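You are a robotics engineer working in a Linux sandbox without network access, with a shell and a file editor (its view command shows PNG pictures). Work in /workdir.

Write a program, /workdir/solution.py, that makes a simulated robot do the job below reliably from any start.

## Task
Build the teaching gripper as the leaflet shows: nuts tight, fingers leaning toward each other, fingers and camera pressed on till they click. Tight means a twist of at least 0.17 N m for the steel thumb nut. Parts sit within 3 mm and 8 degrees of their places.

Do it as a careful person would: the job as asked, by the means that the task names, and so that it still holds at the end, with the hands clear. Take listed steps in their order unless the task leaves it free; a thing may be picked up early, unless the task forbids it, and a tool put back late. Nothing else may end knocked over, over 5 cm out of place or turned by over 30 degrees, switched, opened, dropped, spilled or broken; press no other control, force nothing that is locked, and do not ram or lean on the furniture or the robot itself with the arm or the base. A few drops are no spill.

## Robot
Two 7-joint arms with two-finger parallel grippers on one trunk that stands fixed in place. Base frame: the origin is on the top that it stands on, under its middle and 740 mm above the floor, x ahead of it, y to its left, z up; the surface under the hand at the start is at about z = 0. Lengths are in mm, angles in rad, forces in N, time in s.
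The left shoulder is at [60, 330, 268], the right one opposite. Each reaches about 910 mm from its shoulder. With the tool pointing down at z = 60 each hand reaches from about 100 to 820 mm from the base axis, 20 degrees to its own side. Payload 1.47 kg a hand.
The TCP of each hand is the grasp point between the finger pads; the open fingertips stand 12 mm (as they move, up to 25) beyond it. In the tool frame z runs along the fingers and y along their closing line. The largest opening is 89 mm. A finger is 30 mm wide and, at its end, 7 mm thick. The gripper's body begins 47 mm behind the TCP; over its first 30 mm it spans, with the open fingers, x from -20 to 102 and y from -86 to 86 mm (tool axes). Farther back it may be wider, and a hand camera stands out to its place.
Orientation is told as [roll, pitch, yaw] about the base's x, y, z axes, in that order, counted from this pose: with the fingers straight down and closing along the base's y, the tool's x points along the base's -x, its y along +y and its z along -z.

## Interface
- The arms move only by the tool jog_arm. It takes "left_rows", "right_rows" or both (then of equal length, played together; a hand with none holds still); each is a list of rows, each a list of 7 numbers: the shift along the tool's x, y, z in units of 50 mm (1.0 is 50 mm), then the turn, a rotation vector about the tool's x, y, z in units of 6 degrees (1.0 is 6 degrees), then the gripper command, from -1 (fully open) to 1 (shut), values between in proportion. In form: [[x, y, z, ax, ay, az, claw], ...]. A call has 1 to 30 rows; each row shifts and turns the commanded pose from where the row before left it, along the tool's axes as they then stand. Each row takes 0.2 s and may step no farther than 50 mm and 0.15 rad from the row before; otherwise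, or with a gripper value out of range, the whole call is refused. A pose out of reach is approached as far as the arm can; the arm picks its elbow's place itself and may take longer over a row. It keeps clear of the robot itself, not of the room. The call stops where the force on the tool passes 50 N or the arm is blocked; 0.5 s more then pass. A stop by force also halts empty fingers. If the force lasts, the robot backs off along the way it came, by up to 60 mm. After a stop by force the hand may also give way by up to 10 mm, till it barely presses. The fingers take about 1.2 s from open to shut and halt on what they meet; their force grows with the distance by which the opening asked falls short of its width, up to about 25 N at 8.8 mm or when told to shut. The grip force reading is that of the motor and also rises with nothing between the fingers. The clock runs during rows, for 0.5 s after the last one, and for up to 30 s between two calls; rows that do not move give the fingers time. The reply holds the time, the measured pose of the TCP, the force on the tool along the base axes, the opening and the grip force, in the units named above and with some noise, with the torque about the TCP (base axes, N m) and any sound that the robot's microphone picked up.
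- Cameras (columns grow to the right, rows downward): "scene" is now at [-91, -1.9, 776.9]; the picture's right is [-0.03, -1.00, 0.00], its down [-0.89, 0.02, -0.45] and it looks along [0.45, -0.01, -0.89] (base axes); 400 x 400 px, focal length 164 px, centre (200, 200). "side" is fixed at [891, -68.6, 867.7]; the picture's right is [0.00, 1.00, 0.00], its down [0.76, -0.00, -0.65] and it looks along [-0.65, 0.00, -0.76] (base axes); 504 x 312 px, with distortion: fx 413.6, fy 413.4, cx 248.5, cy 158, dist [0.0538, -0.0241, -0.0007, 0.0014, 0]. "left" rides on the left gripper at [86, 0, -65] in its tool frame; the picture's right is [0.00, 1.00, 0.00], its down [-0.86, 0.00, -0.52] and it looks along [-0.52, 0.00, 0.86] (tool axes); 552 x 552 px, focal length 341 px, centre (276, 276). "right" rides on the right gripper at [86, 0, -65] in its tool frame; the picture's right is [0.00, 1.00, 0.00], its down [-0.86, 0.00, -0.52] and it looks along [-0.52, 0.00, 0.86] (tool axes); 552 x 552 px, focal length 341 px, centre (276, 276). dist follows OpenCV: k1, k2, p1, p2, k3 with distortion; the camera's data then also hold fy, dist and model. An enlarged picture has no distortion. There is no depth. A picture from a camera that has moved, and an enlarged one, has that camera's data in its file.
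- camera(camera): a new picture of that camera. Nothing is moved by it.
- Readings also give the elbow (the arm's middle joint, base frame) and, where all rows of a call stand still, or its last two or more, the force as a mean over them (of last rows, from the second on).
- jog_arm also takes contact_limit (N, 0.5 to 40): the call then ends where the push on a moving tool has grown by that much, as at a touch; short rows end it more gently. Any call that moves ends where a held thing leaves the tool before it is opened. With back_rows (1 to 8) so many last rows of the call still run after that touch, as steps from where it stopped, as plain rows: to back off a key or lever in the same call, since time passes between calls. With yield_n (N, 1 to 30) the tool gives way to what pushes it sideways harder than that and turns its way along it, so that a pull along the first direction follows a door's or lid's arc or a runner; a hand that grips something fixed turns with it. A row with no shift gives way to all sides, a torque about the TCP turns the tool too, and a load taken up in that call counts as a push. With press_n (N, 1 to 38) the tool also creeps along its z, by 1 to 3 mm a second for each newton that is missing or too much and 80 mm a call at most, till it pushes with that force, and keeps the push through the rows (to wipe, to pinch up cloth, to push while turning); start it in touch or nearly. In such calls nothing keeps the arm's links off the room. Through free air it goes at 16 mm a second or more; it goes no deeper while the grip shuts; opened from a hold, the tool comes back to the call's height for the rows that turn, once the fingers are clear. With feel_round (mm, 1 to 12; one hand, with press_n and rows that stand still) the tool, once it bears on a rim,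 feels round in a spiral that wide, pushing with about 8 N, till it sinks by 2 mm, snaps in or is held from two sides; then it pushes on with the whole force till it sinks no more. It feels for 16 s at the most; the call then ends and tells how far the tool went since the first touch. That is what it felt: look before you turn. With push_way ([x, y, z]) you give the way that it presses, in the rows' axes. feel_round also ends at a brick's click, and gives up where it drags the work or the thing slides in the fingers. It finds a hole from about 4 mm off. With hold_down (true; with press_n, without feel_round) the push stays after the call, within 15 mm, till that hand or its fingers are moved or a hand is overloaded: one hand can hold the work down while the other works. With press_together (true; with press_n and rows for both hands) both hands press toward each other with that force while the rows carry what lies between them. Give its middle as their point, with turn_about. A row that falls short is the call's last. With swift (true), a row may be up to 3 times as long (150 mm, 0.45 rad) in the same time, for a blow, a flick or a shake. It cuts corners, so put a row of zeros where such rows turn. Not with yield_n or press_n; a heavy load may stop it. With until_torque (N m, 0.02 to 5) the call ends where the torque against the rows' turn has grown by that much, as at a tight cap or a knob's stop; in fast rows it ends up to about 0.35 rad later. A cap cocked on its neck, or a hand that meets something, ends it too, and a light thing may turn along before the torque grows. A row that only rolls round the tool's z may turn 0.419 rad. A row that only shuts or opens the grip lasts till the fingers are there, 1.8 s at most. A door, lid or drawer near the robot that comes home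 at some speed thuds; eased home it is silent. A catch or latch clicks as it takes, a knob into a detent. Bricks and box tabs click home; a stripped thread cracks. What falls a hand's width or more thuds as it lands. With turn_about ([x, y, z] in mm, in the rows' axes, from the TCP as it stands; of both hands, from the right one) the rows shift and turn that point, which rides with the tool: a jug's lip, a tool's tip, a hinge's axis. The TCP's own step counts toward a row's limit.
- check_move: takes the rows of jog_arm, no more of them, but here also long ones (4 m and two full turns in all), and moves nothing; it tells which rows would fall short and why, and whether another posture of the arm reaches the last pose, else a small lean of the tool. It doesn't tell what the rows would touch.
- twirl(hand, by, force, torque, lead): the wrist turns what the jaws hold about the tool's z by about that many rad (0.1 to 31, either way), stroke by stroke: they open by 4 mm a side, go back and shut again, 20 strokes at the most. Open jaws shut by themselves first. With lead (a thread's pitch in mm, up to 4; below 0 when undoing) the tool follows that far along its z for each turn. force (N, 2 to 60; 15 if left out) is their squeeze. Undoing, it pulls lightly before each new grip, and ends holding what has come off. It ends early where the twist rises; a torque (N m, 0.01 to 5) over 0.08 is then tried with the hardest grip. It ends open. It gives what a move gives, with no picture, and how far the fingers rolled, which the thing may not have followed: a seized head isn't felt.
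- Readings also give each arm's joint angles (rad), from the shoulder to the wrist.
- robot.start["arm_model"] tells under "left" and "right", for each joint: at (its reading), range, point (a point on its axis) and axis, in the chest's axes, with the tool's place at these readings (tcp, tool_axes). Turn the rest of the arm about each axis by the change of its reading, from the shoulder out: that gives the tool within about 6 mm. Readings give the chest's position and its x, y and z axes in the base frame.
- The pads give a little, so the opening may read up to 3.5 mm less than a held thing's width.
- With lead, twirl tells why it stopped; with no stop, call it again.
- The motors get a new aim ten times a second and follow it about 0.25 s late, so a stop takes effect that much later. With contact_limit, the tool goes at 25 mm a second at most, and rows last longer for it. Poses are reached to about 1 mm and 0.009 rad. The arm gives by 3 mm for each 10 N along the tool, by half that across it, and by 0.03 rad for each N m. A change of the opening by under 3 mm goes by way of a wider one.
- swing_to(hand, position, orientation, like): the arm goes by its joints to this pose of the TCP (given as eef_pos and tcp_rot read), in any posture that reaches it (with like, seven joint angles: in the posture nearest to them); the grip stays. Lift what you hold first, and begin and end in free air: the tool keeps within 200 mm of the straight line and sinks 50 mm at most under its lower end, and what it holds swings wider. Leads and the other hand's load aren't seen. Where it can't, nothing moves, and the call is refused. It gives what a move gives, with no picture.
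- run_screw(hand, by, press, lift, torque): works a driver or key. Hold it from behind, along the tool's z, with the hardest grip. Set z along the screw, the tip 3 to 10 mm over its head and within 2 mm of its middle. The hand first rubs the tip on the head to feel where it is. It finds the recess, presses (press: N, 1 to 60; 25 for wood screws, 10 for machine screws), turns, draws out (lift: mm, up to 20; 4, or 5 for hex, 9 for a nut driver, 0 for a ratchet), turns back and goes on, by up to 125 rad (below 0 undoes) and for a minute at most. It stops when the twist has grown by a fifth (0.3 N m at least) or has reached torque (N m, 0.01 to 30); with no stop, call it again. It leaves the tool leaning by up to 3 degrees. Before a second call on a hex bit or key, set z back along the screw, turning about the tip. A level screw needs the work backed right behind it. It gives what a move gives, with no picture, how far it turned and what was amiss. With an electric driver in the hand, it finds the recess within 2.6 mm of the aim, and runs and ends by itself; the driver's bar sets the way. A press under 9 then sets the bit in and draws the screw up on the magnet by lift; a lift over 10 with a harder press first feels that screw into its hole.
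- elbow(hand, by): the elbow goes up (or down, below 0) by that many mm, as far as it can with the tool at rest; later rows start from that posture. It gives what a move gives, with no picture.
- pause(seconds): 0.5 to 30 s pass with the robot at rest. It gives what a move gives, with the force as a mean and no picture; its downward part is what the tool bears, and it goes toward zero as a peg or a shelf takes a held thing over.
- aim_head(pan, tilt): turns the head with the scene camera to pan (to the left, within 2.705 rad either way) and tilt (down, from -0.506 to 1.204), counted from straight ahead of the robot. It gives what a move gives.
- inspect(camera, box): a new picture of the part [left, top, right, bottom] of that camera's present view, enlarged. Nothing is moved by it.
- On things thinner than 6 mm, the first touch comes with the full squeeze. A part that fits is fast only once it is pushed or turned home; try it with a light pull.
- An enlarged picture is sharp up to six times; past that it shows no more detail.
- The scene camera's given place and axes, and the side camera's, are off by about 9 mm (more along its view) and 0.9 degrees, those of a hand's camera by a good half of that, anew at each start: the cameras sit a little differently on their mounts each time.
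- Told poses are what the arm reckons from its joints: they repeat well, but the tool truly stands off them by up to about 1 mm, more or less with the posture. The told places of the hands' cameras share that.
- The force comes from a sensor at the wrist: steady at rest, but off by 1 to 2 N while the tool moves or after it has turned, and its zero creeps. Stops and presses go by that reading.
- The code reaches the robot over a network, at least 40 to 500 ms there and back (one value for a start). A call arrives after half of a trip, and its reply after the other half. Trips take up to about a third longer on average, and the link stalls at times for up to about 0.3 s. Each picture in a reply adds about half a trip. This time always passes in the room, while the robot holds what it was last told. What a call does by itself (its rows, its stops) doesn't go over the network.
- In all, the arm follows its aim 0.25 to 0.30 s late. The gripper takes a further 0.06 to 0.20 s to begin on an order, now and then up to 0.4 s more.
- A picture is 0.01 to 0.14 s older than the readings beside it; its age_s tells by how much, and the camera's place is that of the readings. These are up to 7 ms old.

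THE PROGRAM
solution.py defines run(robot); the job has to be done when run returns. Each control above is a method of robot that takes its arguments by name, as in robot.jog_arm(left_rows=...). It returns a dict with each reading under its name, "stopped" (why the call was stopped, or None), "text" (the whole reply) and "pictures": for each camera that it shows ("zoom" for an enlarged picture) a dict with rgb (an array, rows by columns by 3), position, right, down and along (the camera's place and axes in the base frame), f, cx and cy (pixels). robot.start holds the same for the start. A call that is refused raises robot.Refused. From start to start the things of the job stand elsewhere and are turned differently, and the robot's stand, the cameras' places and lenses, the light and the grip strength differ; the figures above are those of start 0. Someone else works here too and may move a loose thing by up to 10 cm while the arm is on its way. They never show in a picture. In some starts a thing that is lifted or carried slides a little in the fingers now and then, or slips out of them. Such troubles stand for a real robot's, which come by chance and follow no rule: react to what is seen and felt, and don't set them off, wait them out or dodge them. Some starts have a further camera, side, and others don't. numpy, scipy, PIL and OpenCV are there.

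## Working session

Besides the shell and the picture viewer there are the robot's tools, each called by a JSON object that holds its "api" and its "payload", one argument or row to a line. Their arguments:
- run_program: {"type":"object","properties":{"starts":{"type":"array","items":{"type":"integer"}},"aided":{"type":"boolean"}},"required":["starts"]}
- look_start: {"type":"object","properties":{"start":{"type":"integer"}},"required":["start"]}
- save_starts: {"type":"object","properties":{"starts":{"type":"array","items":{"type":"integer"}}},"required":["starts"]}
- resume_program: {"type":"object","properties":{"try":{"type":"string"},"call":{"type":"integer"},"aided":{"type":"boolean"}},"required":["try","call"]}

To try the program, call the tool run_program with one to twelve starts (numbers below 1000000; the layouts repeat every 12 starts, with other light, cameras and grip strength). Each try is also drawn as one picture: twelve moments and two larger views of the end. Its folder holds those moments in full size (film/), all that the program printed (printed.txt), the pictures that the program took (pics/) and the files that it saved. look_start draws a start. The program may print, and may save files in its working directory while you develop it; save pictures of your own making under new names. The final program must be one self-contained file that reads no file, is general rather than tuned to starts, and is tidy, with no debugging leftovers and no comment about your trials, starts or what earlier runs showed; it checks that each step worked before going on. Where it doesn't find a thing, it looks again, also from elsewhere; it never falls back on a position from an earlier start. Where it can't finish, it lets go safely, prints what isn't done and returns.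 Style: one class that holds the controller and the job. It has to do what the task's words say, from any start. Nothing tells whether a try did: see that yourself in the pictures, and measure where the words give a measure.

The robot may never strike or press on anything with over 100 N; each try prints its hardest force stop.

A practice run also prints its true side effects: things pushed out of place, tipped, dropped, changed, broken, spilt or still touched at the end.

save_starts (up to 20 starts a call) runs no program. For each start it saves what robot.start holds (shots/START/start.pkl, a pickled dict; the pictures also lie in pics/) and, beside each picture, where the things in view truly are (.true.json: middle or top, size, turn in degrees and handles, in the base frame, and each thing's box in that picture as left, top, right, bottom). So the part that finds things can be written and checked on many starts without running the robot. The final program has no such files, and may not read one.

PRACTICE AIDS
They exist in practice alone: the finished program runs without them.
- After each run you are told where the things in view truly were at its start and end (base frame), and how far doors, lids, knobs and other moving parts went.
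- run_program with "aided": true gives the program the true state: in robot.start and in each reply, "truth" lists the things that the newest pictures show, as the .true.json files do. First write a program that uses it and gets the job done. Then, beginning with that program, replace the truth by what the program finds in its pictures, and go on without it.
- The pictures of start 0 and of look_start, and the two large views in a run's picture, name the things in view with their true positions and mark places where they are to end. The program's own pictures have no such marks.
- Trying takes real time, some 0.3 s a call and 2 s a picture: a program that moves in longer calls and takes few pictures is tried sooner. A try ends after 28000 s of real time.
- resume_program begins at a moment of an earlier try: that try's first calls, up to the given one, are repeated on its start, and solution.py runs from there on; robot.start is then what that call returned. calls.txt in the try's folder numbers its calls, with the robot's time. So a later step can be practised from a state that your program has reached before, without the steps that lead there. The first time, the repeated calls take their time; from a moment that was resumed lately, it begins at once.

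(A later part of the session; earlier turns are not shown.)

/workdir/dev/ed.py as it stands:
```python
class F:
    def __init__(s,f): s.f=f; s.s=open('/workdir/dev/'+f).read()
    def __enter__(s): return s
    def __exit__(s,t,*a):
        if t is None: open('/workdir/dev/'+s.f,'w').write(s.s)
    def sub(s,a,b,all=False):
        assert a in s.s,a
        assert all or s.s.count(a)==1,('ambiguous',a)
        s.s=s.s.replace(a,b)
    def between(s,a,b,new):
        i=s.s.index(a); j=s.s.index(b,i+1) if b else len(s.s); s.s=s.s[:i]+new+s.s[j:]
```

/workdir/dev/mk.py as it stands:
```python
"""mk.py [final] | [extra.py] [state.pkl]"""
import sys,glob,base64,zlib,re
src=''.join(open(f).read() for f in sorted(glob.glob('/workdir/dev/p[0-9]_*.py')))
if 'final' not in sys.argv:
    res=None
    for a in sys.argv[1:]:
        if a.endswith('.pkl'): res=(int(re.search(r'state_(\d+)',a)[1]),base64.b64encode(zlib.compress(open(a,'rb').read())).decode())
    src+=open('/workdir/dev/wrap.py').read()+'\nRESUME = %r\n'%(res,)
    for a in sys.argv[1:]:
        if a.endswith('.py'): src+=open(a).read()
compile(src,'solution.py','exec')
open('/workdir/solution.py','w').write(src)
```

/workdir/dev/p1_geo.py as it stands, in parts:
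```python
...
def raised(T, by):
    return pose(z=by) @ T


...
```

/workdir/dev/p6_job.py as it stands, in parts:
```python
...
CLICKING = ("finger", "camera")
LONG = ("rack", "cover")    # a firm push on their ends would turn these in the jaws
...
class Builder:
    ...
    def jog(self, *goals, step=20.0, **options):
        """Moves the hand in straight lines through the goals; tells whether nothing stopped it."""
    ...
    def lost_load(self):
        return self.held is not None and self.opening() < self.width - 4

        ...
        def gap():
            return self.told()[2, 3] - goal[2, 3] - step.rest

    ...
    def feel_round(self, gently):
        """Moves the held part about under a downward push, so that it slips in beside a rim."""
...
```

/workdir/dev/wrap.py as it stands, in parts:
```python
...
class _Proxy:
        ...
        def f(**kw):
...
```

```bash
cd /workdir/dev; python - <<'E'
from ed import F
with F('p6_job.py') as f:
    f.between('''        self.heard, seat, long = ""''','''        if step.kind in CLICKING:
            for force''','''        def lower():
            self.jog(raised(self.aim, -gap() - 4), step=1 if long else 2, contact_limit=3 if long else 5)

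        self.heard, seat, long = "", goal @ self.held.pose, step.kind in LONG
        lower()
        for gently in (True, True, long, long):
            before = gap()
            if before > 2.2 and not self.lost_load():
                self.feel_round(gently)
                if 2.2 < gap() < before - 1.5:
                    lower()
''')
E
sed -n 157,210p p3_vis.py; sed -n 256,420p p3_vis.py
```

```text
def edge_maps(view, mask=None):
    """For eight directions, how clear an edge lies at or beside each pixel; masked pixels stay neutral."""
    gx, gy = view.slopes
    xx, xy, yy = (gx * gx).sum(2), (gx * gy).sum(2), (gy * gy).sum(2)
    across = [np.sqrt(np.abs(xx * np.cos(a) ** 2 + xy * np.sin(2 * a) + yy * np.sin(a) ** 2))
              for a in np.arange(8, dtype=np.float32) * np.float32(np.pi / 8)]
    strengths = [np.maximum(across[k] - across[k - 4], 0) ** 2 for k in range(8)]
    maps = np.array([cv2.dilate(np.uint8(255 * s / (s + 4.0 ** 2)), np.ones((3, 3))) for s in strengths])
    if mask is not None:
        maps[:, mask] = NEUTRAL
    return np.pad(maps, ((0, 0), (BORDER, BORDER), (BORDER, BORDER)), constant_values=NEUTRAL)


@functools.lru_cache(maxsize=None)
def template(kind, direction):
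    """A fixed number of edge points and their tangents, as seen from afar in this direction."""
    shape = SHAPES[kind]
    points, tangents, rim = facing_edges(shape, shape.middle + 900 * unit(np.array(direction, float)))
    picks = np.repeat(np.arange(len(points)), np.where(rim, 3, 1))
    picks = picks[np.linspace(0, len(picks) - 1, 64 if radius_of(shape) < 120 else 192).astype(int)]
    return np.array([points[picks], points[picks] + 0.1 * tangents[picks]])


def match(kind, view, maps, poses, reach):
    """Slides the shape, in each of the poses, up to reach pixels over the edge maps.

    Gives the best score and place for each pose.
    """
    poses, middle = np.array(poses), SHAPES[kind].middle
    middles = poses[:, :3, :3] @ middle + poses[:, :3, 3]
    directions = np.rint(6 * unit(np.einsum("nji,nj->ni", poses[:, :3, :3], view.camera[:3, 3] - middles)))
    points = np.array([template(kind, tuple(direction)) for direction in directions])
    pixels = project(view, np.einsum("nij,nabj->nabi", poses[:, :3, :3], points) + poses[:, None, None, :3, 3])
    along = pixels[:, 1] - pixels[:, 0]
    layers = np.rint(np.arctan2(along[..., 0], -along[..., 1]) * 8 / np.pi).astype(int) % 8
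    reach, (_, height, width) = int(min(reach, BORDER // 2)), maps.shape
    u, v = np.clip(np.rint(pixels[:, 0]) + BORDER, reach, np.array([width, height]) - reach - 1).astype(int).T
    steps = np.arange(-reach, reach + 1, int(np.clip(1.5 * pixels_per_mm(view, middles[0]), 2, 4)))
    shifts = np.stack(np.meshgrid(steps, steps), -1).reshape(-1, 2)
    cells, offsets = (layers * height + v.T) * width + u.T, shifts @ [1, width]
    scores = np.array([maps.take(row[:, None] + offsets).sum(0, dtype=np.uint16) for row in cells])
    found = project(view, middles) + shifts[scores.argmax(1)]
    poses[:, :3, 3] += on_level(view, found, middles[:, 2:]) - middles
    return scores.max(1) / 255 / cells.shape[1], poses


def best_fit(kind, view, poses, reach, spread):
    """The best fit of a shape that lies, in one of the poses, within reach pixels of where that pose has it."""
    scores, found = match(kind, view, edge_maps(view), poses, reach)
    first = 2 + 1.5 / pixels_per_mm(view, found[0][:3, 3])
    fits = [fit_pose(SHAPES[kind], found[i], [view], spread, first) for i in np.argsort(-scores)[:3]]
    return max(fits, key=lambda fit: fit.score)


def covered(view, bodies, margin):
    """The pixels in which the bodies hide the table, or which show it at a slant or outside the work area."""
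    side = len(view.rgb)
    ticks = (np.arange(side // 4) + 0.5) * side / (side // 4) - 0.5
    ground = on_level(view, np.stack(np.meshgrid(ticks, ticks), -1).reshape(-1, 2), 0.0)
    mask = ((ground[:, :2] < WORK_AREA[0]) | (ground[:, :2] > WORK_AREA[1])).any(1)
    mask |= unit(view.camera[:3, 3] - ground)[:, 2] < STEEP
    mask[~mask] = hidden(ground[~mask], view.camera[:3, 3], bodies, margin)
    return cv2.resize(mask.reshape(side // 4, -1).astype(np.float32), (side, side)) > 0.3


def has_colour(kind, rgb, table):
    """Which of these colours could be the part's, given the table's colour."""
    red, green, blue = np.moveaxis(np.log((rgb + 5.0) / (table + 5.0)), -1, 0)
    colour, (low, high) = np.stack([green, red - green, blue - green], -1), np.transpose(PARTS[kind].colour)
    return ((colour > low) & (colour < high)).all(-1)


def colour_fits(kind, T, view, table, others):
    """Whether the picture has the part's colour where this pose puts it."""
    shape = SHAPES[kind]
    points = apply(T, shape.skin[::len(shape.skin) // 100])
    pixels = project(view, points[~hidden(points, view.camera[:3, 3], others + [(shape, T)], -0.7)])
    pixels = pixels[((pixels > 0) & (pixels < len(view.rgb) - 1)).all(1)]
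    return len(pixels) >= 8 and bool(has_colour(kind, np.median(sample(view.rgb, pixels), axis=0), table))


def share_hidden(body, eye, others):
    shape, T = body
    return hidden(apply(T, shape.skin[::4]), eye, others, 0.0).mean()


def in_line(first, second, eye):
    """Whether one of two bodies mostly covers the other, as seen from the eye."""
    return any(hidden(eye + 3 * (apply(T, shape.skin[::4]) - eye), eye, [other], 0.5).mean() > 0.45
               for (shape, T), other in ((first, second), (second, first)))


def evidence(fit):
    return (fit.score - 0.42) * np.sqrt(fit.count)


def find_parts(view, stances, known):
    """The parts that stand on the table beside the known bodies, as pairs of kind and fit.

    stances gives, for each kind sought, the poses about the origin in which it may stand.
    """
    known = [*known, *view.hand]
    mask = covered(view, known, 1.5)
    if mask.all():
        return []
    maps, table = edge_maps(view, mask), np.median(view.rgb[~mask], axis=0)
    busy = maps[:, BORDER:-BORDER, BORDER:-BORDER].max(0) > 190
    cell = int(np.clip(view.f * min(0.14, 48 / view.camera[2, 3]), 40, 140))
    candidates = []
    for top, left in itertools.product(range(0, len(busy), cell), repeat=2):
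        if busy[top:top + cell, left:left + cell].sum() < 25:
            continue
        for kind, poses in stances.items():
            poses = poses.copy()
            middles = poses[:, :3, :3] @ SHAPES[kind].middle + poses[:, :3, 3]
            poses[:, :3, 3] += on_level(view, [[left + cell / 2, top + cell / 2]], middles[:, 2:]) - middles
            scores, poses = match(kind, view, maps, poses, 0.6 * cell)
            candidates += [(scores[i], kind, poses[i]) for i in np.argsort(-scores)[:3] if scores[i] > 0.5]
    fits, tried = [], []
    for score, kind, T in sorted(candidates, key=lambda candidate: -candidate[0]):
        middle = apply(T, SHAPES[kind].middle)
        rivals = [best for best, other, at in tried if other == kind and np.linalg.norm(at - middle) < 15]
        if len(rivals) < 4 and score > max(rivals, default=0) - 0.08 and colour_fits(kind, T, view, table, known):
            tried.append((score, kind, middle))
            fits.append((kind, fit_pose(SHAPES[kind], T, [view], RESTING, 2.5, known)))
    found = []
    for kind, fit in sorted(fits, key=lambda pair: -evidence(pair[1])):
        body = SHAPES[kind], fit.pose
        if (convincing(kind, fit) and not sinks_into(body, known)
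                and not any(in_line(body, (SHAPES[other], rival.pose), view.camera[:3, 3]) for other, rival in found)):
            found.append((kind, fit))
    return found


def convincing(kind, fit):
    return fit.score > PARTS[kind].score and fit.seen > 0.65


def unexplained(view, bodies, mask):
    """The view's edge maps without the masked pixels and the edges of the known bodies."""
    maps = edge_maps(view, mask)
    marks = np.zeros_like(maps)
    for body in bodies:
        points, tangents, _, _ = visible_edges(*body, view, [other for other in bodies if other is not body])
        pixels, normals = edge_lines(view, body[1], points, tangents)
        u, v = np.rint(pixels).astype(int).T + BORDER
        for beside in (-1, 0, 1):
            marks[np.rint(np.arctan2(normals[:, 1], normals[:, 0]) * 8 / np.pi + beside).astype(int) % 8, v, u] = 1
    marks = np.array([cv2.dilate(layer, np.ones((5, 5))) for layer in marks])
    return np.where(marks, np.minimum(maps, NEUTRAL), maps)


@functools.lru_cache(maxsize=None)
def tumbles(kind):
    """Poses of a part that is turned every way about its middle at the origin."""
    part, centred = PARTS[kind], pose(*-SHAPES[kind].middle)
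    heights = np.linspace(1, 0.55 if kind == "cover" else -1, 150 if kind == "cover" else 450)
    turns = [pose(yaw=a) @ centred for a in np.arange(0, part.symmetry + 1e-3, (4 if kind == "cover" else 10) * DEG)]
    return np.vstack([pose(yaw=2.4 * i, pitch=np.arccos(z)) @ turns for i, z in enumerate(heights)])


def find_tumbled(kind, views, furniture, things, around):
    """The likeliest fits of a part that lies any way up, on or against the known bodies, near a point."""
    shape, radius, bodies = SHAPES[kind], radius_of(SHAPES[kind]), furniture + things
    scale = np.clip(55 / radius, 0.4, 1.4)
    smalls = [shrunk(view, scale / pixels_per_mm(view, around)) for view in views]
    cells = np.mgrid[-160:161:5, -160:161:5, 5:100:5].reshape(3, -1).T + [*around[:2], 0]
    maps, tables, signs = [], [], []
    for small in smalls:
        mask = covered(small, [*furniture, *small.hand], 2)
        maps.append(unexplained(small, things, mask))
        tables.append(np.median(small.rgb[~covered(small, [*bodies, *small.hand], 2)], axis=0))
        coloured = cv2.dilate(np.uint8(has_colour(kind, small.rgb, tables[-1])), np.ones((5, 5)))
        busy = np.float32(coloured * (maps[-1][:, BORDER:-BORDER, BORDER:-BORDER].max(0) > 170))
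        density = cv2.GaussianBlur(busy, (0, 0), 0.5 * radius * scale)
        shown = ~hidden(cells, small.camera[:3, 3], things, -2)
        signs.append(shown * sample(density, project(small, cells).reshape(65, -1, 2)).ravel() + 0.05)
    votes, fits = np.prod(signs, axis=0), []
    for _ in range(6):
        cell, first = cells[votes.argmax()], np.argmax([sign[votes.argmax()] for sign in signs])
        votes[np.linalg.norm((cells - cell) * [1, 1, 0.4], axis=1) < 0.8 * radius + 8] = 0
        scores, poses = match(kind, smalls[first], maps[first], pose(*cell) @ tumbles(kind), (0.6 * radius + 6) * scale)
        rays = unit(poses[:, :3, :3] @ shape.middle + poses[:, :3, 3] - views[first].camera[:3, 3])
        poses = [pose(*depth * rays[i]) @ poses[i] for i in np.argsort(-scores)[:40] for depth in range(-36, 37, 3)]
        scores = sum(match(kind, small, layers, poses, 2)[0] for small, layers in zip(smalls, maps)).reshape(40, -1)
        tries = [fit_pose(shape, poses[25 * i + scores[i].argmax()], views, TUMBLED, 1.5 + 1.5 / scale, bodies)
                 for i in np.argsort(-scores.max(1))[:6]]
        fits.append(max(tries, key=lambda fit: evidence(fit) - 9 * sinks_into((shape, fit.pose), bodies)))
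    found = []
    for fit in sorted(fits, key=evidence, reverse=True):
        if (fit.score > PARTS[kind].score - 0.08 and fit.seen > 0.4
                and not sinks_into((shape, fit.pose), bodies)
                and not any(in_line((shape, fit.pose), (shape, other.pose), views[0].camera[:3, 3]) for other in found)
                and sum(colour_fits(kind, fit.pose, *both, bodies) for both in zip(views, tables)) > 1):
            found.append(fit)
    return found


def any_way_up(kind, T, views, bodies):
    """The best fit among a pose and its quarter turns about the part's own axes."""
    shape, fits = SHAPES[kind], []
    for turn in Rotation.create_group("O").as_matrix():
        about = pose(*shape.skin.mean(0) - turn @ shape.skin.mean(0))
        about[:3, :3] = turn
        fits.append(fit_pose(shape, T @ about, views, TUMBLED, 3, bodies))
    return max(fits, key=evidence)
```

```bash
cd /workdir/dev; python mk.py; sleep 5; tail -qn1 drop1.txt drop2.txt | cut -d' ' -f1
```

```text
64
79
```

{"api": "run_program", "payload": {
  "starts": [74,76,77,78,79,80,81,82,83,84,85,87],
  "aided": true
}}

```text
start 74: the program ran to its end; ended at 2232 s after 694 calls; force stops 0; side effects: none; picture: runs/021_start74/film.png
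truly, at the start (base frame, mm): brass pinion middle [277.0, 185.0, 6.0], turned -110.0 degrees; toothed rack middle [256.0, 327.0, 20.0], turned -74.0 degrees; toothed rack middle [365.0, 291.0, 20.0], turned -83.0 degrees; spacer middle [118.0, -107.0, 7.0], turned -72.0 degrees; spacer middle [271.0, -131.0, 7.0], turned -114.0 degrees; spacer middle [235.0, -181.0, 7.0], turned -74.0 degrees; spacer middle [215.0, -146.0, 7.0], turned -103.0 degrees; slotted cover middle [508.0, -280.0, 19.0], turned -111.0 degrees; rubber tip middle [230.0, 96.0, 12.0], turned -71.0 degrees; rubber tip middle [203.0, 13.0, 12.0], turned -67.0 degrees; steel thumb nut middle [213.0, -317.0, 8.0], turned -121.0 degrees; steel thumb nut middle [252.0, -395.0, 8.0], turned -68.0 degrees; steel thumb nut middle [361.0, -277.0, 8.0], turned -100.0 degrees; steel thumb nut middle [334.0, -339.0, 8.0], turned -77.0 degrees; gripper finger middle [313.0, 117.0, 34.0], turned -86.0 degrees; gripper finger middle [426.0, 275.0, 34.0], turned -116.0 degrees
truly, at the end (base frame, mm): brass pinion middle [330.0, 0.0, 51.0], turned -113.0 degrees; toothed rack middle [317.0, -15.0, 65.0], turned -90.0 degrees; toothed rack middle [344.0, 14.0, 65.0], turned 90.0 degrees; spacer middle [303.0, -93.0, 51.0], turned 129.0 degrees; spacer middle [303.0, 93.0, 51.0], turned -75.0 degrees; spacer middle [357.0, -93.0, 51.0], turned -58.0 degrees; spacer middle [358.0, 93.0, 51.0], turned -116.0 degrees; slotted cover middle [330.0, 0.0, 60.0], turned -90.0 degrees; rubber tip middle [331.0, -37.0, 133.0], turned 90.0 degrees; rubber tip middle [331.0, 37.0, 133.0], turned 90.0 degrees; steel thumb nut middle [303.0, -93.0, 71.0], turned 153.0 degrees; steel thumb nut middle [357.0, -93.0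, 71.0], turned -52.0 degrees; steel thumb nut middle [357.0, 93.0, 71.0], turned -45.0 degrees; steel thumb nut middle [303.0, 93.0, 71.0], turned -38.0 degrees; gripper finger middle [330.0, 46.0, 105.0], turned 90.0 degrees; gripper finger middle [330.0, -47.0, 105.0], turned -90.0 degrees
undone: []
built 17 t 2231.9 calls 694 cpu 372

start 76: the program ran to its end; ended at 2874 s after 820 calls; force stops 0; side effects: none; picture: runs/021_start76/film.png
truly, at the start (base frame, mm): brass pinion middle [223.0, 102.0, 6.0], turned -57.0 degrees; toothed rack middle [221.0, 266.0, 20.0], turned -87.0 degrees; toothed rack middle [295.0, 281.0, 20.0], turned -78.0 degrees; spacer middle [161.0, -172.0, 7.0], turned -108.0 degrees; spacer middle [85.0, -94.0, 7.0], turned -92.0 degrees; spacer middle [390.0, -38.0, 7.0], turned -91.0 degrees; spacer middle [269.0, -262.0, 7.0], turned -82.0 degrees; slotted cover middle [437.0, -306.0, 19.0], turned -98.0 degrees; rubber tip middle [167.0, -3.0, 12.0], turned -56.0 degrees; rubber tip middle [259.0, -66.0, 12.0], turned -110.0 degrees; steel thumb nut middle [199.0, -287.0, 8.0], turned -74.0 degrees; steel thumb nut middle [140.0, -239.0, 8.0], turned -92.0 degrees; steel thumb nut middle [349.0, -256.0, 8.0], turned -76.0 degrees; steel thumb nut middle [349.0, -316.0, 8.0], turned -85.0 degrees; gripper finger middle [435.0, 66.0, 34.0], turned -77.0 degrees; gripper finger middle [434.0, 201.0, 34.0], turned -119.0 degrees
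truly, at the end (base frame, mm): brass pinion middle [330.0, 0.0, 51.0], turned -39.0 degrees; toothed rack middle [343.0, 13.0, 65.0], turned 90.0 degrees; toothed rack middle [317.0, -14.0, 65.0], turned -90.0 degrees; spacer middle [303.0, -93.0, 51.0], turned 112.0 degrees; spacer middle [357.0, 93.0, 51.0], turned -37.0 degrees; spacer middle [356.0, -93.0, 51.0], turned -123.0 degrees; slotted cover middle [330.0, 0.0, 60.0], turned -90.0 degrees; rubber tip middle [330.0, -37.0, 133.0], turned 90.0 degrees; rubber tip middle [330.0, 37.0, 133.0], turned 90.0 degrees; steel thumb nut middle [357.0, 93.0, 71.0], turned -169.0 degrees; steel thumb nut middle [357.0, -93.0, 71.0], turned -132.0 degrees; steel thumb nut middle [303.0, -93.0, 71.0], turned -81.0 degrees; steel thumb nut middle [303.0, 93.0, 71.0], turned -43.0 degrees; gripper finger middle [330.0, -46.0, 105.0], turned -90.0 degrees; gripper finger middle [330.0, 45.0, 105.0], turned 90.0 degrees; wrist camera middle [402.0, 0.0, 60.0], turned -90.0 degrees
undone: []
built 17 t 2874.3 calls 820 cpu 843

start 77: the program ran to its end; ended at 2048 s after 588 calls; force stops 0; side effects: none; picture: runs/021_start77/film.png
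truly, at the start (base frame, mm): brass pinion middle [238.0, 195.0, 6.0], turned -123.0 degrees; toothed rack middle [143.0, 227.0, 20.0], turned -113.0 degrees; toothed rack middle [256.0, 290.0, 20.0], turned -123.0 degrees; spacer middle [237.0, -149.0, 7.0], turned -117.0 degrees; spacer middle [322.0, -229.0, 7.0], turned -81.0 degrees; spacer middle [276.0, -165.0, 7.0], turned -73.0 degrees; spacer middle [258.0, -231.0, 7.0], turned -61.0 degrees; slotted cover middle [407.0, -276.0, 19.0], turned -98.0 degrees; rubber tip middle [164.0, 24.0, 12.0], turned -66.0 degrees; rubber tip middle [215.0, 6.0, 12.0], turned -113.0 degrees; steel thumb nut middle [157.0, -240.0, 8.0], turned -84.0 degrees; steel thumb nut middle [194.0, -374.0, 8.0], turned -108.0 degrees; steel thumb nut middle [265.0, -278.0, 8.0], turned -72.0 degrees; steel thumb nut middle [294.0, -381.0, 8.0], turned -64.0 degrees; gripper finger middle [351.0, 258.0, 34.0], turned -62.0 degrees; gripper finger middle [494.0, 220.0, 34.0], turned -114.0 degrees
truly, at the end (base frame, mm): brass pinion middle [330.0, 0.0, 51.0], turned 143.0 degrees; toothed rack middle [343.0, 14.0, 65.0], turned 90.0 degrees; toothed rack middle [317.0, -14.0, 65.0], turned -90.0 degrees; spacer middle [303.0, 93.0, 51.0], turned -71.0 degrees; spacer middle [357.0, -93.0, 51.0], turned -141.0 degrees; spacer middle [357.0, 94.0, 51.0], turned -164.0 degrees; spacer middle [303.0, -92.0, 51.0], turned -177.0 degrees; slotted cover middle [330.0, 0.0, 60.0], turned -90.0 degrees; rubber tip middle [330.0, 37.0, 133.0], turned -90.0 degrees; rubber tip middle [331.0, -37.0, 133.0], turned 90.0 degrees; steel thumb nut middle [357.0, -93.0, 71.0], turned 163.0 degrees; steel thumb nut middle [303.0, -93.0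, 71.0], turned -70.0 degrees; steel thumb nut middle [303.0, 93.0, 71.0], turned -78.0 degrees; steel thumb nut middle [357.0, 93.0, 71.0], turned 46.0 degrees; gripper finger middle [330.0, -46.0, 105.0], turned -90.0 degrees; gripper finger middle [330.0, 46.0, 105.0], turned 90.0 degrees
undone: []
built 17 t 2047.7 calls 588 cpu 231

start 78: the program ran to its end; ended at 1864 s after 589 calls; force stops 0; side effects: none; picture: runs/021_start78/film.png
truly, at the start (base frame, mm): brass pinion middle [166.0, 142.0, 6.0], turned -101.0 degrees; toothed rack middle [168.0, 297.0, 20.0], turned -75.0 degrees; toothed rack middle [289.0, 293.0, 20.0], turned -77.0 degrees; spacer middle [224.0, -178.0, 7.0], turned -115.0 degrees; spacer middle [286.0, -114.0, 7.0], turned -77.0 degrees; spacer middle [264.0, -187.0, 7.0], turned -86.0 degrees; slotted cover middle [406.0, -328.0, 19.0], turned -83.0 degrees; rubber tip middle [228.0, -58.0, 12.0], turned -82.0 degrees; rubber tip middle [217.0, 82.0, 12.0], turned -106.0 degrees; steel thumb nut middle [124.0, -159.0, 8.0], turned -96.0 degrees; steel thumb nut middle [140.0, -211.0, 8.0], turned -118.0 degrees; steel thumb nut middle [326.0, -166.0, 8.0], turned -118.0 degrees; steel thumb nut middle [284.0, -316.0, 8.0], turned -71.0 degrees; gripper finger middle [444.0, 175.0, 34.0], turned -115.0 degrees; gripper finger middle [501.0, 266.0, 34.0], turned -59.0 degrees; wrist camera middle [339.0, 191.0, 15.0], turned 25.0 degrees
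truly, at the end (base frame, mm): brass pinion middle [330.0, 0.0, 51.0], turned -64.0 degrees; toothed rack middle [343.0, 14.0, 65.0], turned 90.0 degrees; toothed rack middle [317.0, -15.0, 65.0], turned -90.0 degrees; spacer middle [357.0, -93.0, 51.0], turned -162.0 degrees; spacer middle [303.0, 93.0, 51.0], turned 9.0 degrees; spacer middle [358.0, 93.0, 51.0], turned -102.0 degrees; slotted cover middle [330.0, 0.0, 60.0], turned 90.0 degrees; rubber tip middle [330.0, 37.0, 133.0], turned 90.0 degrees; rubber tip middle [330.0, -38.0, 133.0], turned 90.0 degrees; steel thumb nut middle [357.0, 93.0, 71.0], turned -161.0 degrees; steel thumb nut middle [303.0, -93.0, 71.0], turned -155.0 degrees; steel thumb nut middle [303.0, 93.0, 71.0], turned -25.0 degrees; steel thumb nut middle [357.0, -93.0, 71.0], turned -85.0 degrees; gripper finger middle [330.0, -47.0, 105.0], turned -90.0 degrees; gripper finger middle [330.0, 46.0, 105.0], turned 90.0 degrees; wrist camera middle [402.0, 0.0, 60.0], turned -90.0 degrees
undone: []
built 17 t 1863.6 calls 589 cpu 241

start 79: the program ran to its end; ended at 2048 s after 593 calls; force stops 0; side effects: none; picture: runs/021_start79/film.png
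truly, at the start (base frame, mm): brass pinion middle [241.0, 160.0, 6.0], turned -89.0 degrees; toothed rack middle [157.0, 198.0, 20.0], turned -82.0 degrees; toothed rack middle [340.0, 264.0, 20.0], turned -103.0 degrees; spacer middle [130.0, -119.0, 7.0], turned -86.0 degrees; spacer middle [334.0, -241.0, 7.0], turned -101.0 degrees; spacer middle [283.0, -149.0, 7.0], turned -84.0 degrees; spacer middle [195.0, -148.0, 7.0], turned -98.0 degrees; slotted cover middle [413.0, -252.0, 19.0], turned -93.0 degrees; rubber tip middle [225.0, -56.0, 12.0], turned -93.0 degrees; rubber tip middle [261.0, 11.0, 12.0], turned -94.0 degrees; steel thumb nut middle [141.0, -192.0, 8.0], turned -82.0 degrees; steel thumb nut middle [149.0, -348.0, 8.0], turned -75.0 degrees; steel thumb nut middle [270.0, -282.0, 8.0], turned -105.0 degrees; steel thumb nut middle [193.0, -280.0, 8.0], turned -54.0 degrees; gripper finger middle [465.0, 61.0, 34.0], turned -111.0 degrees; gripper finger middle [450.0, 198.0, 34.0], turned -79.0 degrees
truly, at the end (base frame, mm): brass pinion middle [330.0, -1.0, 51.0], turned -37.0 degrees; toothed rack middle [317.0, -15.0, 65.0], turned -90.0 degrees; toothed rack middle [343.0, 13.0, 65.0], turned 90.0 degrees; spacer middle [357.0, -93.0, 51.0], turned -55.0 degrees; spacer middle [303.0, 93.0, 51.0], turned 42.0 degrees; spacer middle [357.0, 93.0, 51.0], turned -155.0 degrees; spacer middle [303.0, -92.0, 51.0], turned 110.0 degrees; slotted cover middle [330.0, 0.0, 60.0], turned -90.0 degrees; rubber tip middle [330.0, -38.0, 133.0], turned 91.0 degrees; rubber tip middle [330.0, 36.0, 133.0], turned 90.0 degrees; steel thumb nut middle [357.0, -93.0, 71.0], turned 170.0 degrees; steel thumb nut middle [303.0, 93.0, 71.0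], turned -80.0 degrees; steel thumb nut middle [357.0, 93.0, 71.0], turned -97.0 degrees; steel thumb nut middle [303.0, -93.0, 71.0], turned -74.0 degrees; gripper finger middle [330.0, -47.0, 105.0], turned -89.0 degrees; gripper finger middle [331.0, 45.0, 105.0], turned 90.0 degrees
undone: []
built 17 t 2048.3 calls 593 cpu 269

start 80: the program ran to its end; ended at 2133 s after 662 calls; force stops 0; side effects: none; picture: runs/021_start80/film.png
truly, at the start (base frame, mm): brass pinion middle [295.0, 75.0, 6.0], turned -114.0 degrees; toothed rack middle [100.0, 175.0, 20.0], turned -115.0 degrees; toothed rack middle [279.0, 206.0, 20.0], turned -107.0 degrees; spacer middle [164.0, -202.0, 7.0], turned -69.0 degrees; spacer middle [280.0, -234.0, 7.0], turned -98.0 degrees; spacer middle [109.0, -126.0, 7.0], turned -117.0 degrees; spacer middle [159.0, -266.0, 7.0], turned -62.0 degrees; slotted cover middle [439.0, -342.0, 19.0], turned -108.0 degrees; rubber tip middle [214.0, -95.0, 12.0], turned -68.0 degrees; rubber tip middle [202.0, 73.0, 12.0], turned -78.0 degrees; steel thumb nut middle [328.0, -259.0, 8.0], turned -60.0 degrees; steel thumb nut middle [326.0, -435.0, 8.0], turned -115.0 degrees; steel thumb nut middle [222.0, -339.0, 8.0], turned -74.0 degrees; steel thumb nut middle [265.0, -285.0, 8.0], turned -111.0 degrees; gripper finger middle [383.0, 150.0, 34.0], turned -109.0 degrees; gripper finger middle [342.0, 267.0, 34.0], turned -92.0 degrees
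truly, at the end (base frame, mm): brass pinion middle [280.0, -50.0, 51.0], turned 141.0 degrees; toothed rack middle [293.0, -36.0, 65.0], turned 90.0 degrees; toothed rack middle [267.0, -64.0, 65.0], turned -90.0 degrees; spacer middle [253.0, 43.0, 51.0], turned -162.0 degrees; spacer middle [307.0, 43.0, 51.0], turned -10.0 degrees; spacer middle [253.0, -143.0, 51.0], turned -107.0 degrees; spacer middle [307.0, -142.0, 51.0], turned -153.0 degrees; slotted cover middle [280.0, -50.0, 60.0], turned -90.0 degrees; rubber tip middle [280.0, -13.0, 133.0], turned -90.0 degrees; rubber tip middle [281.0, -88.0, 133.0], turned 90.0 degrees; steel thumb nut middle [253.0, -143.0, 71.0], turned -49.0 degrees; steel thumb nut middle [307.0, -143.0, 71.0], turned 47.0 degrees; steel thumb nut middle [307.0, 43.0, 71.0], turned -51.0 degrees; steel thumb nut middle [253.0, 43.0, 71.0], turned -99.0 degrees; gripper finger middle [280.0, -96.0, 105.0], turned -90.0 degrees; gripper finger middle [280.0, -4.0, 105.0], turned 90.0 degrees
undone: []
built 17 t 2133.2 calls 662 cpu 355

start 81: the program ran to its end; ended at 2201 s after 595 calls; force stops 0; side effects: none; picture: runs/021_start81/film.png
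truly, at the start (base frame, mm): brass pinion middle [160.0, 59.0, 6.0], turned -84.0 degrees; toothed rack middle [151.0, 246.0, 20.0], turned -82.0 degrees; toothed rack middle [340.0, 260.0, 20.0], turned -115.0 degrees; spacer middle [117.0, -92.0, 7.0], turned -126.0 degrees; spacer middle [185.0, -147.0, 7.0], turned -92.0 degrees; spacer middle [163.0, -43.0, 7.0], turned -101.0 degrees; spacer middle [386.0, -174.0, 7.0], turned -129.0 degrees; slotted cover middle [525.0, -286.0, 19.0], turned -85.0 degrees; rubber tip middle [262.0, 35.0, 12.0], turned -121.0 degrees; rubber tip middle [227.0, 105.0, 12.0], turned -132.0 degrees; steel thumb nut middle [204.0, -296.0, 8.0], turned -95.0 degrees; steel thumb nut middle [191.0, -343.0, 8.0], turned -107.0 degrees; steel thumb nut middle [398.0, -272.0, 8.0], turned -73.0 degrees; steel thumb nut middle [402.0, -355.0, 8.0], turned -126.0 degrees; gripper finger middle [387.0, 174.0, 34.0], turned -47.0 degrees; gripper finger middle [425.0, 265.0, 34.0], turned -106.0 degrees
truly, at the end (base frame, mm): brass pinion middle [330.0, 0.0, 51.0], turned -38.0 degrees; toothed rack middle [343.0, 14.0, 65.0], turned 90.0 degrees; toothed rack middle [317.0, -14.0, 65.0], turned -90.0 degrees; spacer middle [302.0, -93.0, 51.0], turned -112.0 degrees; spacer middle [358.0, 93.0, 51.0], turned -61.0 degrees; spacer middle [357.0, -93.0, 51.0], turned -71.0 degrees; spacer middle [303.0, 94.0, 51.0], turned -25.0 degrees; slotted cover middle [330.0, 0.0, 60.0], turned -90.0 degrees; rubber tip middle [329.0, 37.0, 133.0], turned 90.0 degrees; rubber tip middle [331.0, -38.0, 133.0], turned 91.0 degrees; steel thumb nut middle [303.0, 93.0, 71.0], turned -132.0 degrees; steel thumb nut middle [357.0, 93.0, 71.0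], turned -156.0 degrees; steel thumb nut middle [357.0, -93.0, 71.0], turned -103.0 degrees; steel thumb nut middle [303.0, -93.0, 71.0], turned -100.0 degrees; gripper finger middle [330.0, -46.0, 105.0], turned -90.0 degrees; gripper finger middle [330.0, 46.0, 105.0], turned 90.0 degrees
undone: []
built 17 t 2200.6 calls 595 cpu 229

start 82: the program ran to its end; ended at 2643 s after 883 calls; force stops 0; side effects: none; picture: runs/021_start82/film.png
truly, at the start (base frame, mm): brass pinion middle [161.0, 143.0, 6.0], turned -114.0 degrees; toothed rack middle [237.0, 332.0, 20.0], turned -51.0 degrees; toothed rack middle [350.0, 280.0, 20.0], turned -128.0 degrees; spacer middle [219.0, -189.0, 7.0], turned -78.0 degrees; spacer middle [352.0, -116.0, 7.0], turned -86.0 degrees; spacer middle [392.0, -80.0, 7.0], turned -80.0 degrees; spacer middle [255.0, -227.0, 7.0], turned -82.0 degrees; slotted cover middle [439.0, -302.0, 19.0], turned -97.0 degrees; rubber tip middle [219.0, -79.0, 12.0], turned -57.0 degrees; rubber tip middle [282.0, -130.0, 12.0], turned -70.0 degrees; steel thumb nut middle [322.0, -209.0, 8.0], turned -105.0 degrees; steel thumb nut middle [160.0, -353.0, 8.0], turned -125.0 degrees; steel thumb nut middle [233.0, -304.0, 8.0], turned -73.0 degrees; steel thumb nut middle [316.0, -273.0, 8.0], turned -86.0 degrees; gripper finger middle [429.0, 203.0, 34.0], turned -78.0 degrees; gripper finger middle [342.0, 148.0, 34.0], turned -90.0 degrees
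truly, at the end (base frame, mm): brass pinion middle [330.0, 0.0, 51.0], turned -89.0 degrees; toothed rack middle [343.0, 14.0, 65.0], turned 90.0 degrees; toothed rack middle [317.0, -15.0, 65.0], turned -90.0 degrees; spacer middle [303.0, -93.0, 51.0], turned -176.0 degrees; spacer middle [303.0, 93.0, 51.0], turned 77.0 degrees; spacer middle [357.0, 92.0, 51.0], turned -4.0 degrees; spacer middle [357.0, -93.0, 51.0], turned -140.0 degrees; slotted cover middle [330.0, 0.0, 60.0], turned -90.0 degrees; rubber tip middle [219.0, -79.0, 12.0], turned -57.0 degrees; rubber tip middle [282.0, -130.0, 12.0], turned -70.0 degrees; steel thumb nut middle [357.0, 93.0, 71.0], turned -99.0 degrees; steel thumb nut middle [62.0, -347.0, 8.0], turned -119.0 degrees; steel thumb nut middle [357.0, -93.0, 71.0], turned -62.0 degrees; steel thumb nut middle [303.0, -93.0, 71.0], turned -63.0 degrees; gripper finger middle [429.0, 203.0, 34.0], turned -78.0 degrees; gripper finger middle [342.0, 148.0, 34.0], turned -90.0 degrees
undone: ['nut 4', 'finger 1', 'finger 2', 'tip 1', 'tip 2', 'camera']
built 11 t 2642.8 calls 883 cpu 387

start 83: the program ran to its end; ended at 2268 s after 660 calls; force stops 0; side effects: none; picture: runs/021_start83/film.png
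truly, at the start (base frame, mm): brass pinion middle [224.0, 180.0, 6.0], turned -74.0 degrees; toothed rack middle [162.0, 278.0, 20.0], turned -79.0 degrees; toothed rack middle [359.0, 324.0, 20.0], turned -70.0 degrees; spacer middle [177.0, -144.0, 7.0], turned -107.0 degrees; spacer middle [274.0, -127.0, 7.0], turned -107.0 degrees; spacer middle [196.0, -47.0, 7.0], turned -118.0 degrees; spacer middle [381.0, -231.0, 7.0], turned -85.0 degrees; slotted cover middle [539.0, -239.0, 19.0], turned -60.0 degrees; rubber tip middle [310.0, 120.0, 12.0], turned -72.0 degrees; rubber tip middle [235.0, 31.0, 12.0], turned -96.0 degrees; steel thumb nut middle [377.0, -158.0, 8.0], turned -79.0 degrees; steel thumb nut middle [180.0, -333.0, 8.0], turned -101.0 degrees; steel thumb nut middle [323.0, -259.0, 8.0], turned -84.0 degrees; steel thumb nut middle [318.0, -386.0, 8.0], turned -98.0 degrees; gripper finger middle [429.0, 141.0, 34.0], turned -66.0 degrees; gripper finger middle [426.0, 198.0, 34.0], turned -81.0 degrees
truly, at the end (base frame, mm): brass pinion middle [330.0, 0.0, 51.0], turned -167.0 degrees; toothed rack middle [343.0, 14.0, 65.0], turned 90.0 degrees; toothed rack middle [317.0, -14.0, 65.0], turned -90.0 degrees; spacer middle [357.0, 93.0, 51.0], turned -80.0 degrees; spacer middle [303.0, 93.0, 51.0], turned -73.0 degrees; spacer middle [303.0, -92.0, 51.0], turned -99.0 degrees; spacer middle [357.0, -93.0, 51.0], turned -115.0 degrees; slotted cover middle [331.0, 0.0, 60.0], turned 90.0 degrees; rubber tip middle [331.0, 37.0, 133.0], turned 91.0 degrees; rubber tip middle [330.0, -37.0, 133.0], turned 90.0 degrees; steel thumb nut middle [303.0, 93.0, 71.0], turned -44.0 degrees; steel thumb nut middle [357.0, -93.0, 71.0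], turned -78.0 degrees; steel thumb nut middle [303.0, -93.0, 71.0], turned -81.0 degrees; steel thumb nut middle [357.0, 93.0, 71.0], turned -42.0 degrees; gripper finger middle [330.0, -46.0, 105.0], turned -90.0 degrees; gripper finger middle [330.0, 46.0, 105.0], turned 90.0 degrees
undone: []
built 17 t 2267.5 calls 660 cpu 239

start 84: the program ran to its end; ended at 2270 s after 649 calls; force stops 0; side effects: none; picture: runs/021_start84/film.png
truly, at the start (base frame, mm): brass pinion middle [236.0, 118.0, 6.0], turned -108.0 degrees; toothed rack middle [250.0, 276.0, 20.0], turned -101.0 degrees; toothed rack middle [338.0, 283.0, 20.0], turned -75.0 degrees; spacer middle [219.0, -90.0, 7.0], turned -117.0 degrees; spacer middle [120.0, -188.0, 7.0], turned -117.0 degrees; spacer middle [397.0, -124.0, 7.0], turned -89.0 degrees; spacer middle [207.0, -229.0, 7.0], turned -99.0 degrees; slotted cover middle [469.0, -313.0, 19.0], turned -93.0 degrees; rubber tip middle [210.0, 5.0, 12.0], turned -77.0 degrees; steel thumb nut middle [187.0, -294.0, 8.0], turned -122.0 degrees; steel thumb nut middle [194.0, -372.0, 8.0], turned -90.0 degrees; steel thumb nut middle [318.0, -266.0, 8.0], turned -79.0 degrees; steel thumb nut middle [275.0, -332.0, 8.0], turned -117.0 degrees; gripper finger middle [370.0, 154.0, 34.0], turned -64.0 degrees; gripper finger middle [415.0, 276.0, 34.0], turned -88.0 degrees; wrist camera middle [398.0, 94.0, 15.0], turned -13.0 degrees
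truly, at the end (base frame, mm): brass pinion middle [330.0, 0.0, 51.0], turned -48.0 degrees; toothed rack middle [317.0, -18.0, 65.0], turned -90.0 degrees; toothed rack middle [343.0, 12.0, 65.0], turned 89.0 degrees; spacer middle [358.0, 93.0, 51.0], turned 81.0 degrees; spacer middle [303.0, -93.0, 51.0], turned -115.0 degrees; spacer middle [303.0, 92.0, 51.0], turned 31.0 degrees; spacer middle [356.0, -93.0, 51.0], turned -163.0 degrees; slotted cover middle [331.0, 0.0, 60.0], turned -90.0 degrees; rubber tip middle [330.0, 35.0, 133.0], turned -90.0 degrees; rubber tip middle [330.0, -41.0, 133.0], turned 90.0 degrees; steel thumb nut middle [303.0, -93.0, 71.0], turned 139.0 degrees; steel thumb nut middle [357.0, -93.0, 71.0], turned -117.0 degrees; steel thumb nut middle [357.0, 93.0, 71.0], turned -50.0 degrees; steel thumb nut middle [303.0, 93.0, 71.0], turned -124.0 degrees; gripper finger middle [330.0, 44.0, 105.0], turned 90.0 degrees; gripper finger middle [330.0, -50.0, 105.0], turned -90.0 degrees
undone: ['centring the fingers']
built 17 t 2269.5 calls 649 cpu 269

start 85: the program ran to its end; ended at 2100 s after 586 calls; force stops 0; side effects: none; picture: runs/021_start85/film.png
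truly, at the start (base frame, mm): brass pinion middle [279.0, 158.0, 6.0], turned -103.0 degrees; toothed rack middle [206.0, 316.0, 20.0], turned -83.0 degrees; toothed rack middle [275.0, 247.0, 20.0], turned -89.0 degrees; spacer middle [219.0, -187.0, 7.0], turned -77.0 degrees; spacer middle [174.0, -150.0, 7.0], turned -122.0 degrees; spacer middle [294.0, -217.0, 7.0], turned -109.0 degrees; slotted cover middle [421.0, -212.0, 19.0], turned -83.0 degrees; rubber tip middle [186.0, -77.0, 12.0], turned -74.0 degrees; rubber tip middle [241.0, -61.0, 12.0], turned -66.0 degrees; steel thumb nut middle [333.0, -174.0, 8.0], turned -126.0 degrees; steel thumb nut middle [180.0, -257.0, 8.0], turned -58.0 degrees; steel thumb nut middle [275.0, -284.0, 8.0], turned -76.0 degrees; steel thumb nut middle [195.0, -359.0, 8.0], turned -105.0 degrees; gripper finger middle [459.0, 124.0, 34.0], turned -96.0 degrees; gripper finger middle [389.0, 289.0, 34.0], turned -108.0 degrees; wrist camera middle [343.0, 215.0, 15.0], turned -9.0 degrees
truly, at the end (base frame, mm): brass pinion middle [330.0, 0.0, 51.0], turned -168.0 degrees; toothed rack middle [343.0, 13.0, 65.0], turned 90.0 degrees; toothed rack middle [317.0, -14.0, 65.0], turned -90.0 degrees; spacer middle [303.0, -93.0, 51.0], turned 174.0 degrees; spacer middle [303.0, 93.0, 51.0], turned -44.0 degrees; spacer middle [357.0, 93.0, 51.0], turned 132.0 degrees; slotted cover middle [330.0, 0.0, 60.0], turned -90.0 degrees; rubber tip middle [330.0, -37.0, 133.0], turned -90.0 degrees; rubber tip middle [331.0, 36.0, 133.0], turned 90.0 degrees; steel thumb nut middle [303.0, 93.0, 71.0], turned -73.0 degrees; steel thumb nut middle [303.0, -93.0, 71.0], turned -67.0 degrees; steel thumb nut middle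 [357.0, 93.0, 71.0], turned -65.0 degrees; steel thumb nut middle [357.0, -93.0, 71.0], turned -157.0 degrees; gripper finger middle [330.0, 45.0, 105.0], turned 90.0 degrees; gripper finger middle [330.0, -46.0, 105.0], turned -90.0 degrees; wrist camera middle [402.0, 0.0, 60.0], turned -90.0 degrees
undone: []
built 17 t 2099.4 calls 586 cpu 244

start 87: the program ran to its end; ended at 2302 s after 652 calls; force stops 0; side effects: none; picture: runs/021_start87/film.png
truly, at the start (base frame, mm): brass pinion middle [354.0, 125.0, 6.0], turned -106.0 degrees; toothed rack middle [222.0, 185.0, 20.0], turned -64.0 degrees; toothed rack middle [365.0, 263.0, 20.0], turned -86.0 degrees; spacer middle [316.0, -244.0, 7.0], turned -57.0 degrees; spacer middle [176.0, -126.0, 7.0], turned -105.0 degrees; spacer middle [157.0, -48.0, 7.0], turned -117.0 degrees; spacer middle [308.0, -167.0, 7.0], turned -63.0 degrees; slotted cover middle [453.0, -287.0, 19.0], turned -76.0 degrees; rubber tip middle [265.0, 54.0, 12.0], turned -77.0 degrees; rubber tip middle [247.0, 95.0, 12.0], turned -125.0 degrees; steel thumb nut middle [181.0, -293.0, 8.0], turned -63.0 degrees; steel thumb nut middle [237.0, -267.0, 8.0], turned -62.0 degrees; steel thumb nut middle [277.0, -326.0, 8.0], turned -88.0 degrees; steel thumb nut middle [258.0, -384.0, 8.0], turned -79.0 degrees; gripper finger middle [497.0, 182.0, 34.0], turned -90.0 degrees; gripper finger middle [498.0, 283.0, 34.0], turned -103.0 degrees
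truly, at the end (base frame, mm): brass pinion middle [330.0, 0.0, 51.0], turned 138.0 degrees; toothed rack middle [343.0, 13.0, 65.0], turned 90.0 degrees; toothed rack middle [317.0, -13.0, 65.0], turned -90.0 degrees; spacer middle [357.0, -93.0, 51.0], turned -114.0 degrees; spacer middle [303.0, -93.0, 51.0], turned 72.0 degrees; spacer middle [357.0, 93.0, 51.0], turned 67.0 degrees; spacer middle [303.0, 93.0, 51.0], turned 52.0 degrees; slotted cover middle [330.0, 0.0, 60.0], turned 90.0 degrees; rubber tip middle [331.0, 37.0, 133.0], turned 90.0 degrees; rubber tip middle [330.0, -37.0, 133.0], turned 90.0 degrees; steel thumb nut middle [357.0, -93.0, 71.0], turned -69.0 degrees; steel thumb nut middle [303.0, 93.0, 71.0], turned -40.0 degrees; steel thumb nut middle [357.0, 93.0, 71.0], turned -53.0 degrees; steel thumb nut middle [303.0, -93.0, 71.0], turned 23.0 degrees; gripper finger middle [331.0, 46.0, 105.0], turned 90.0 degrees; gripper finger middle [330.0, -45.0, 105.0], turned -90.0 degrees
undone: []
built 17 t 2301.9 calls 652 cpu 249
```

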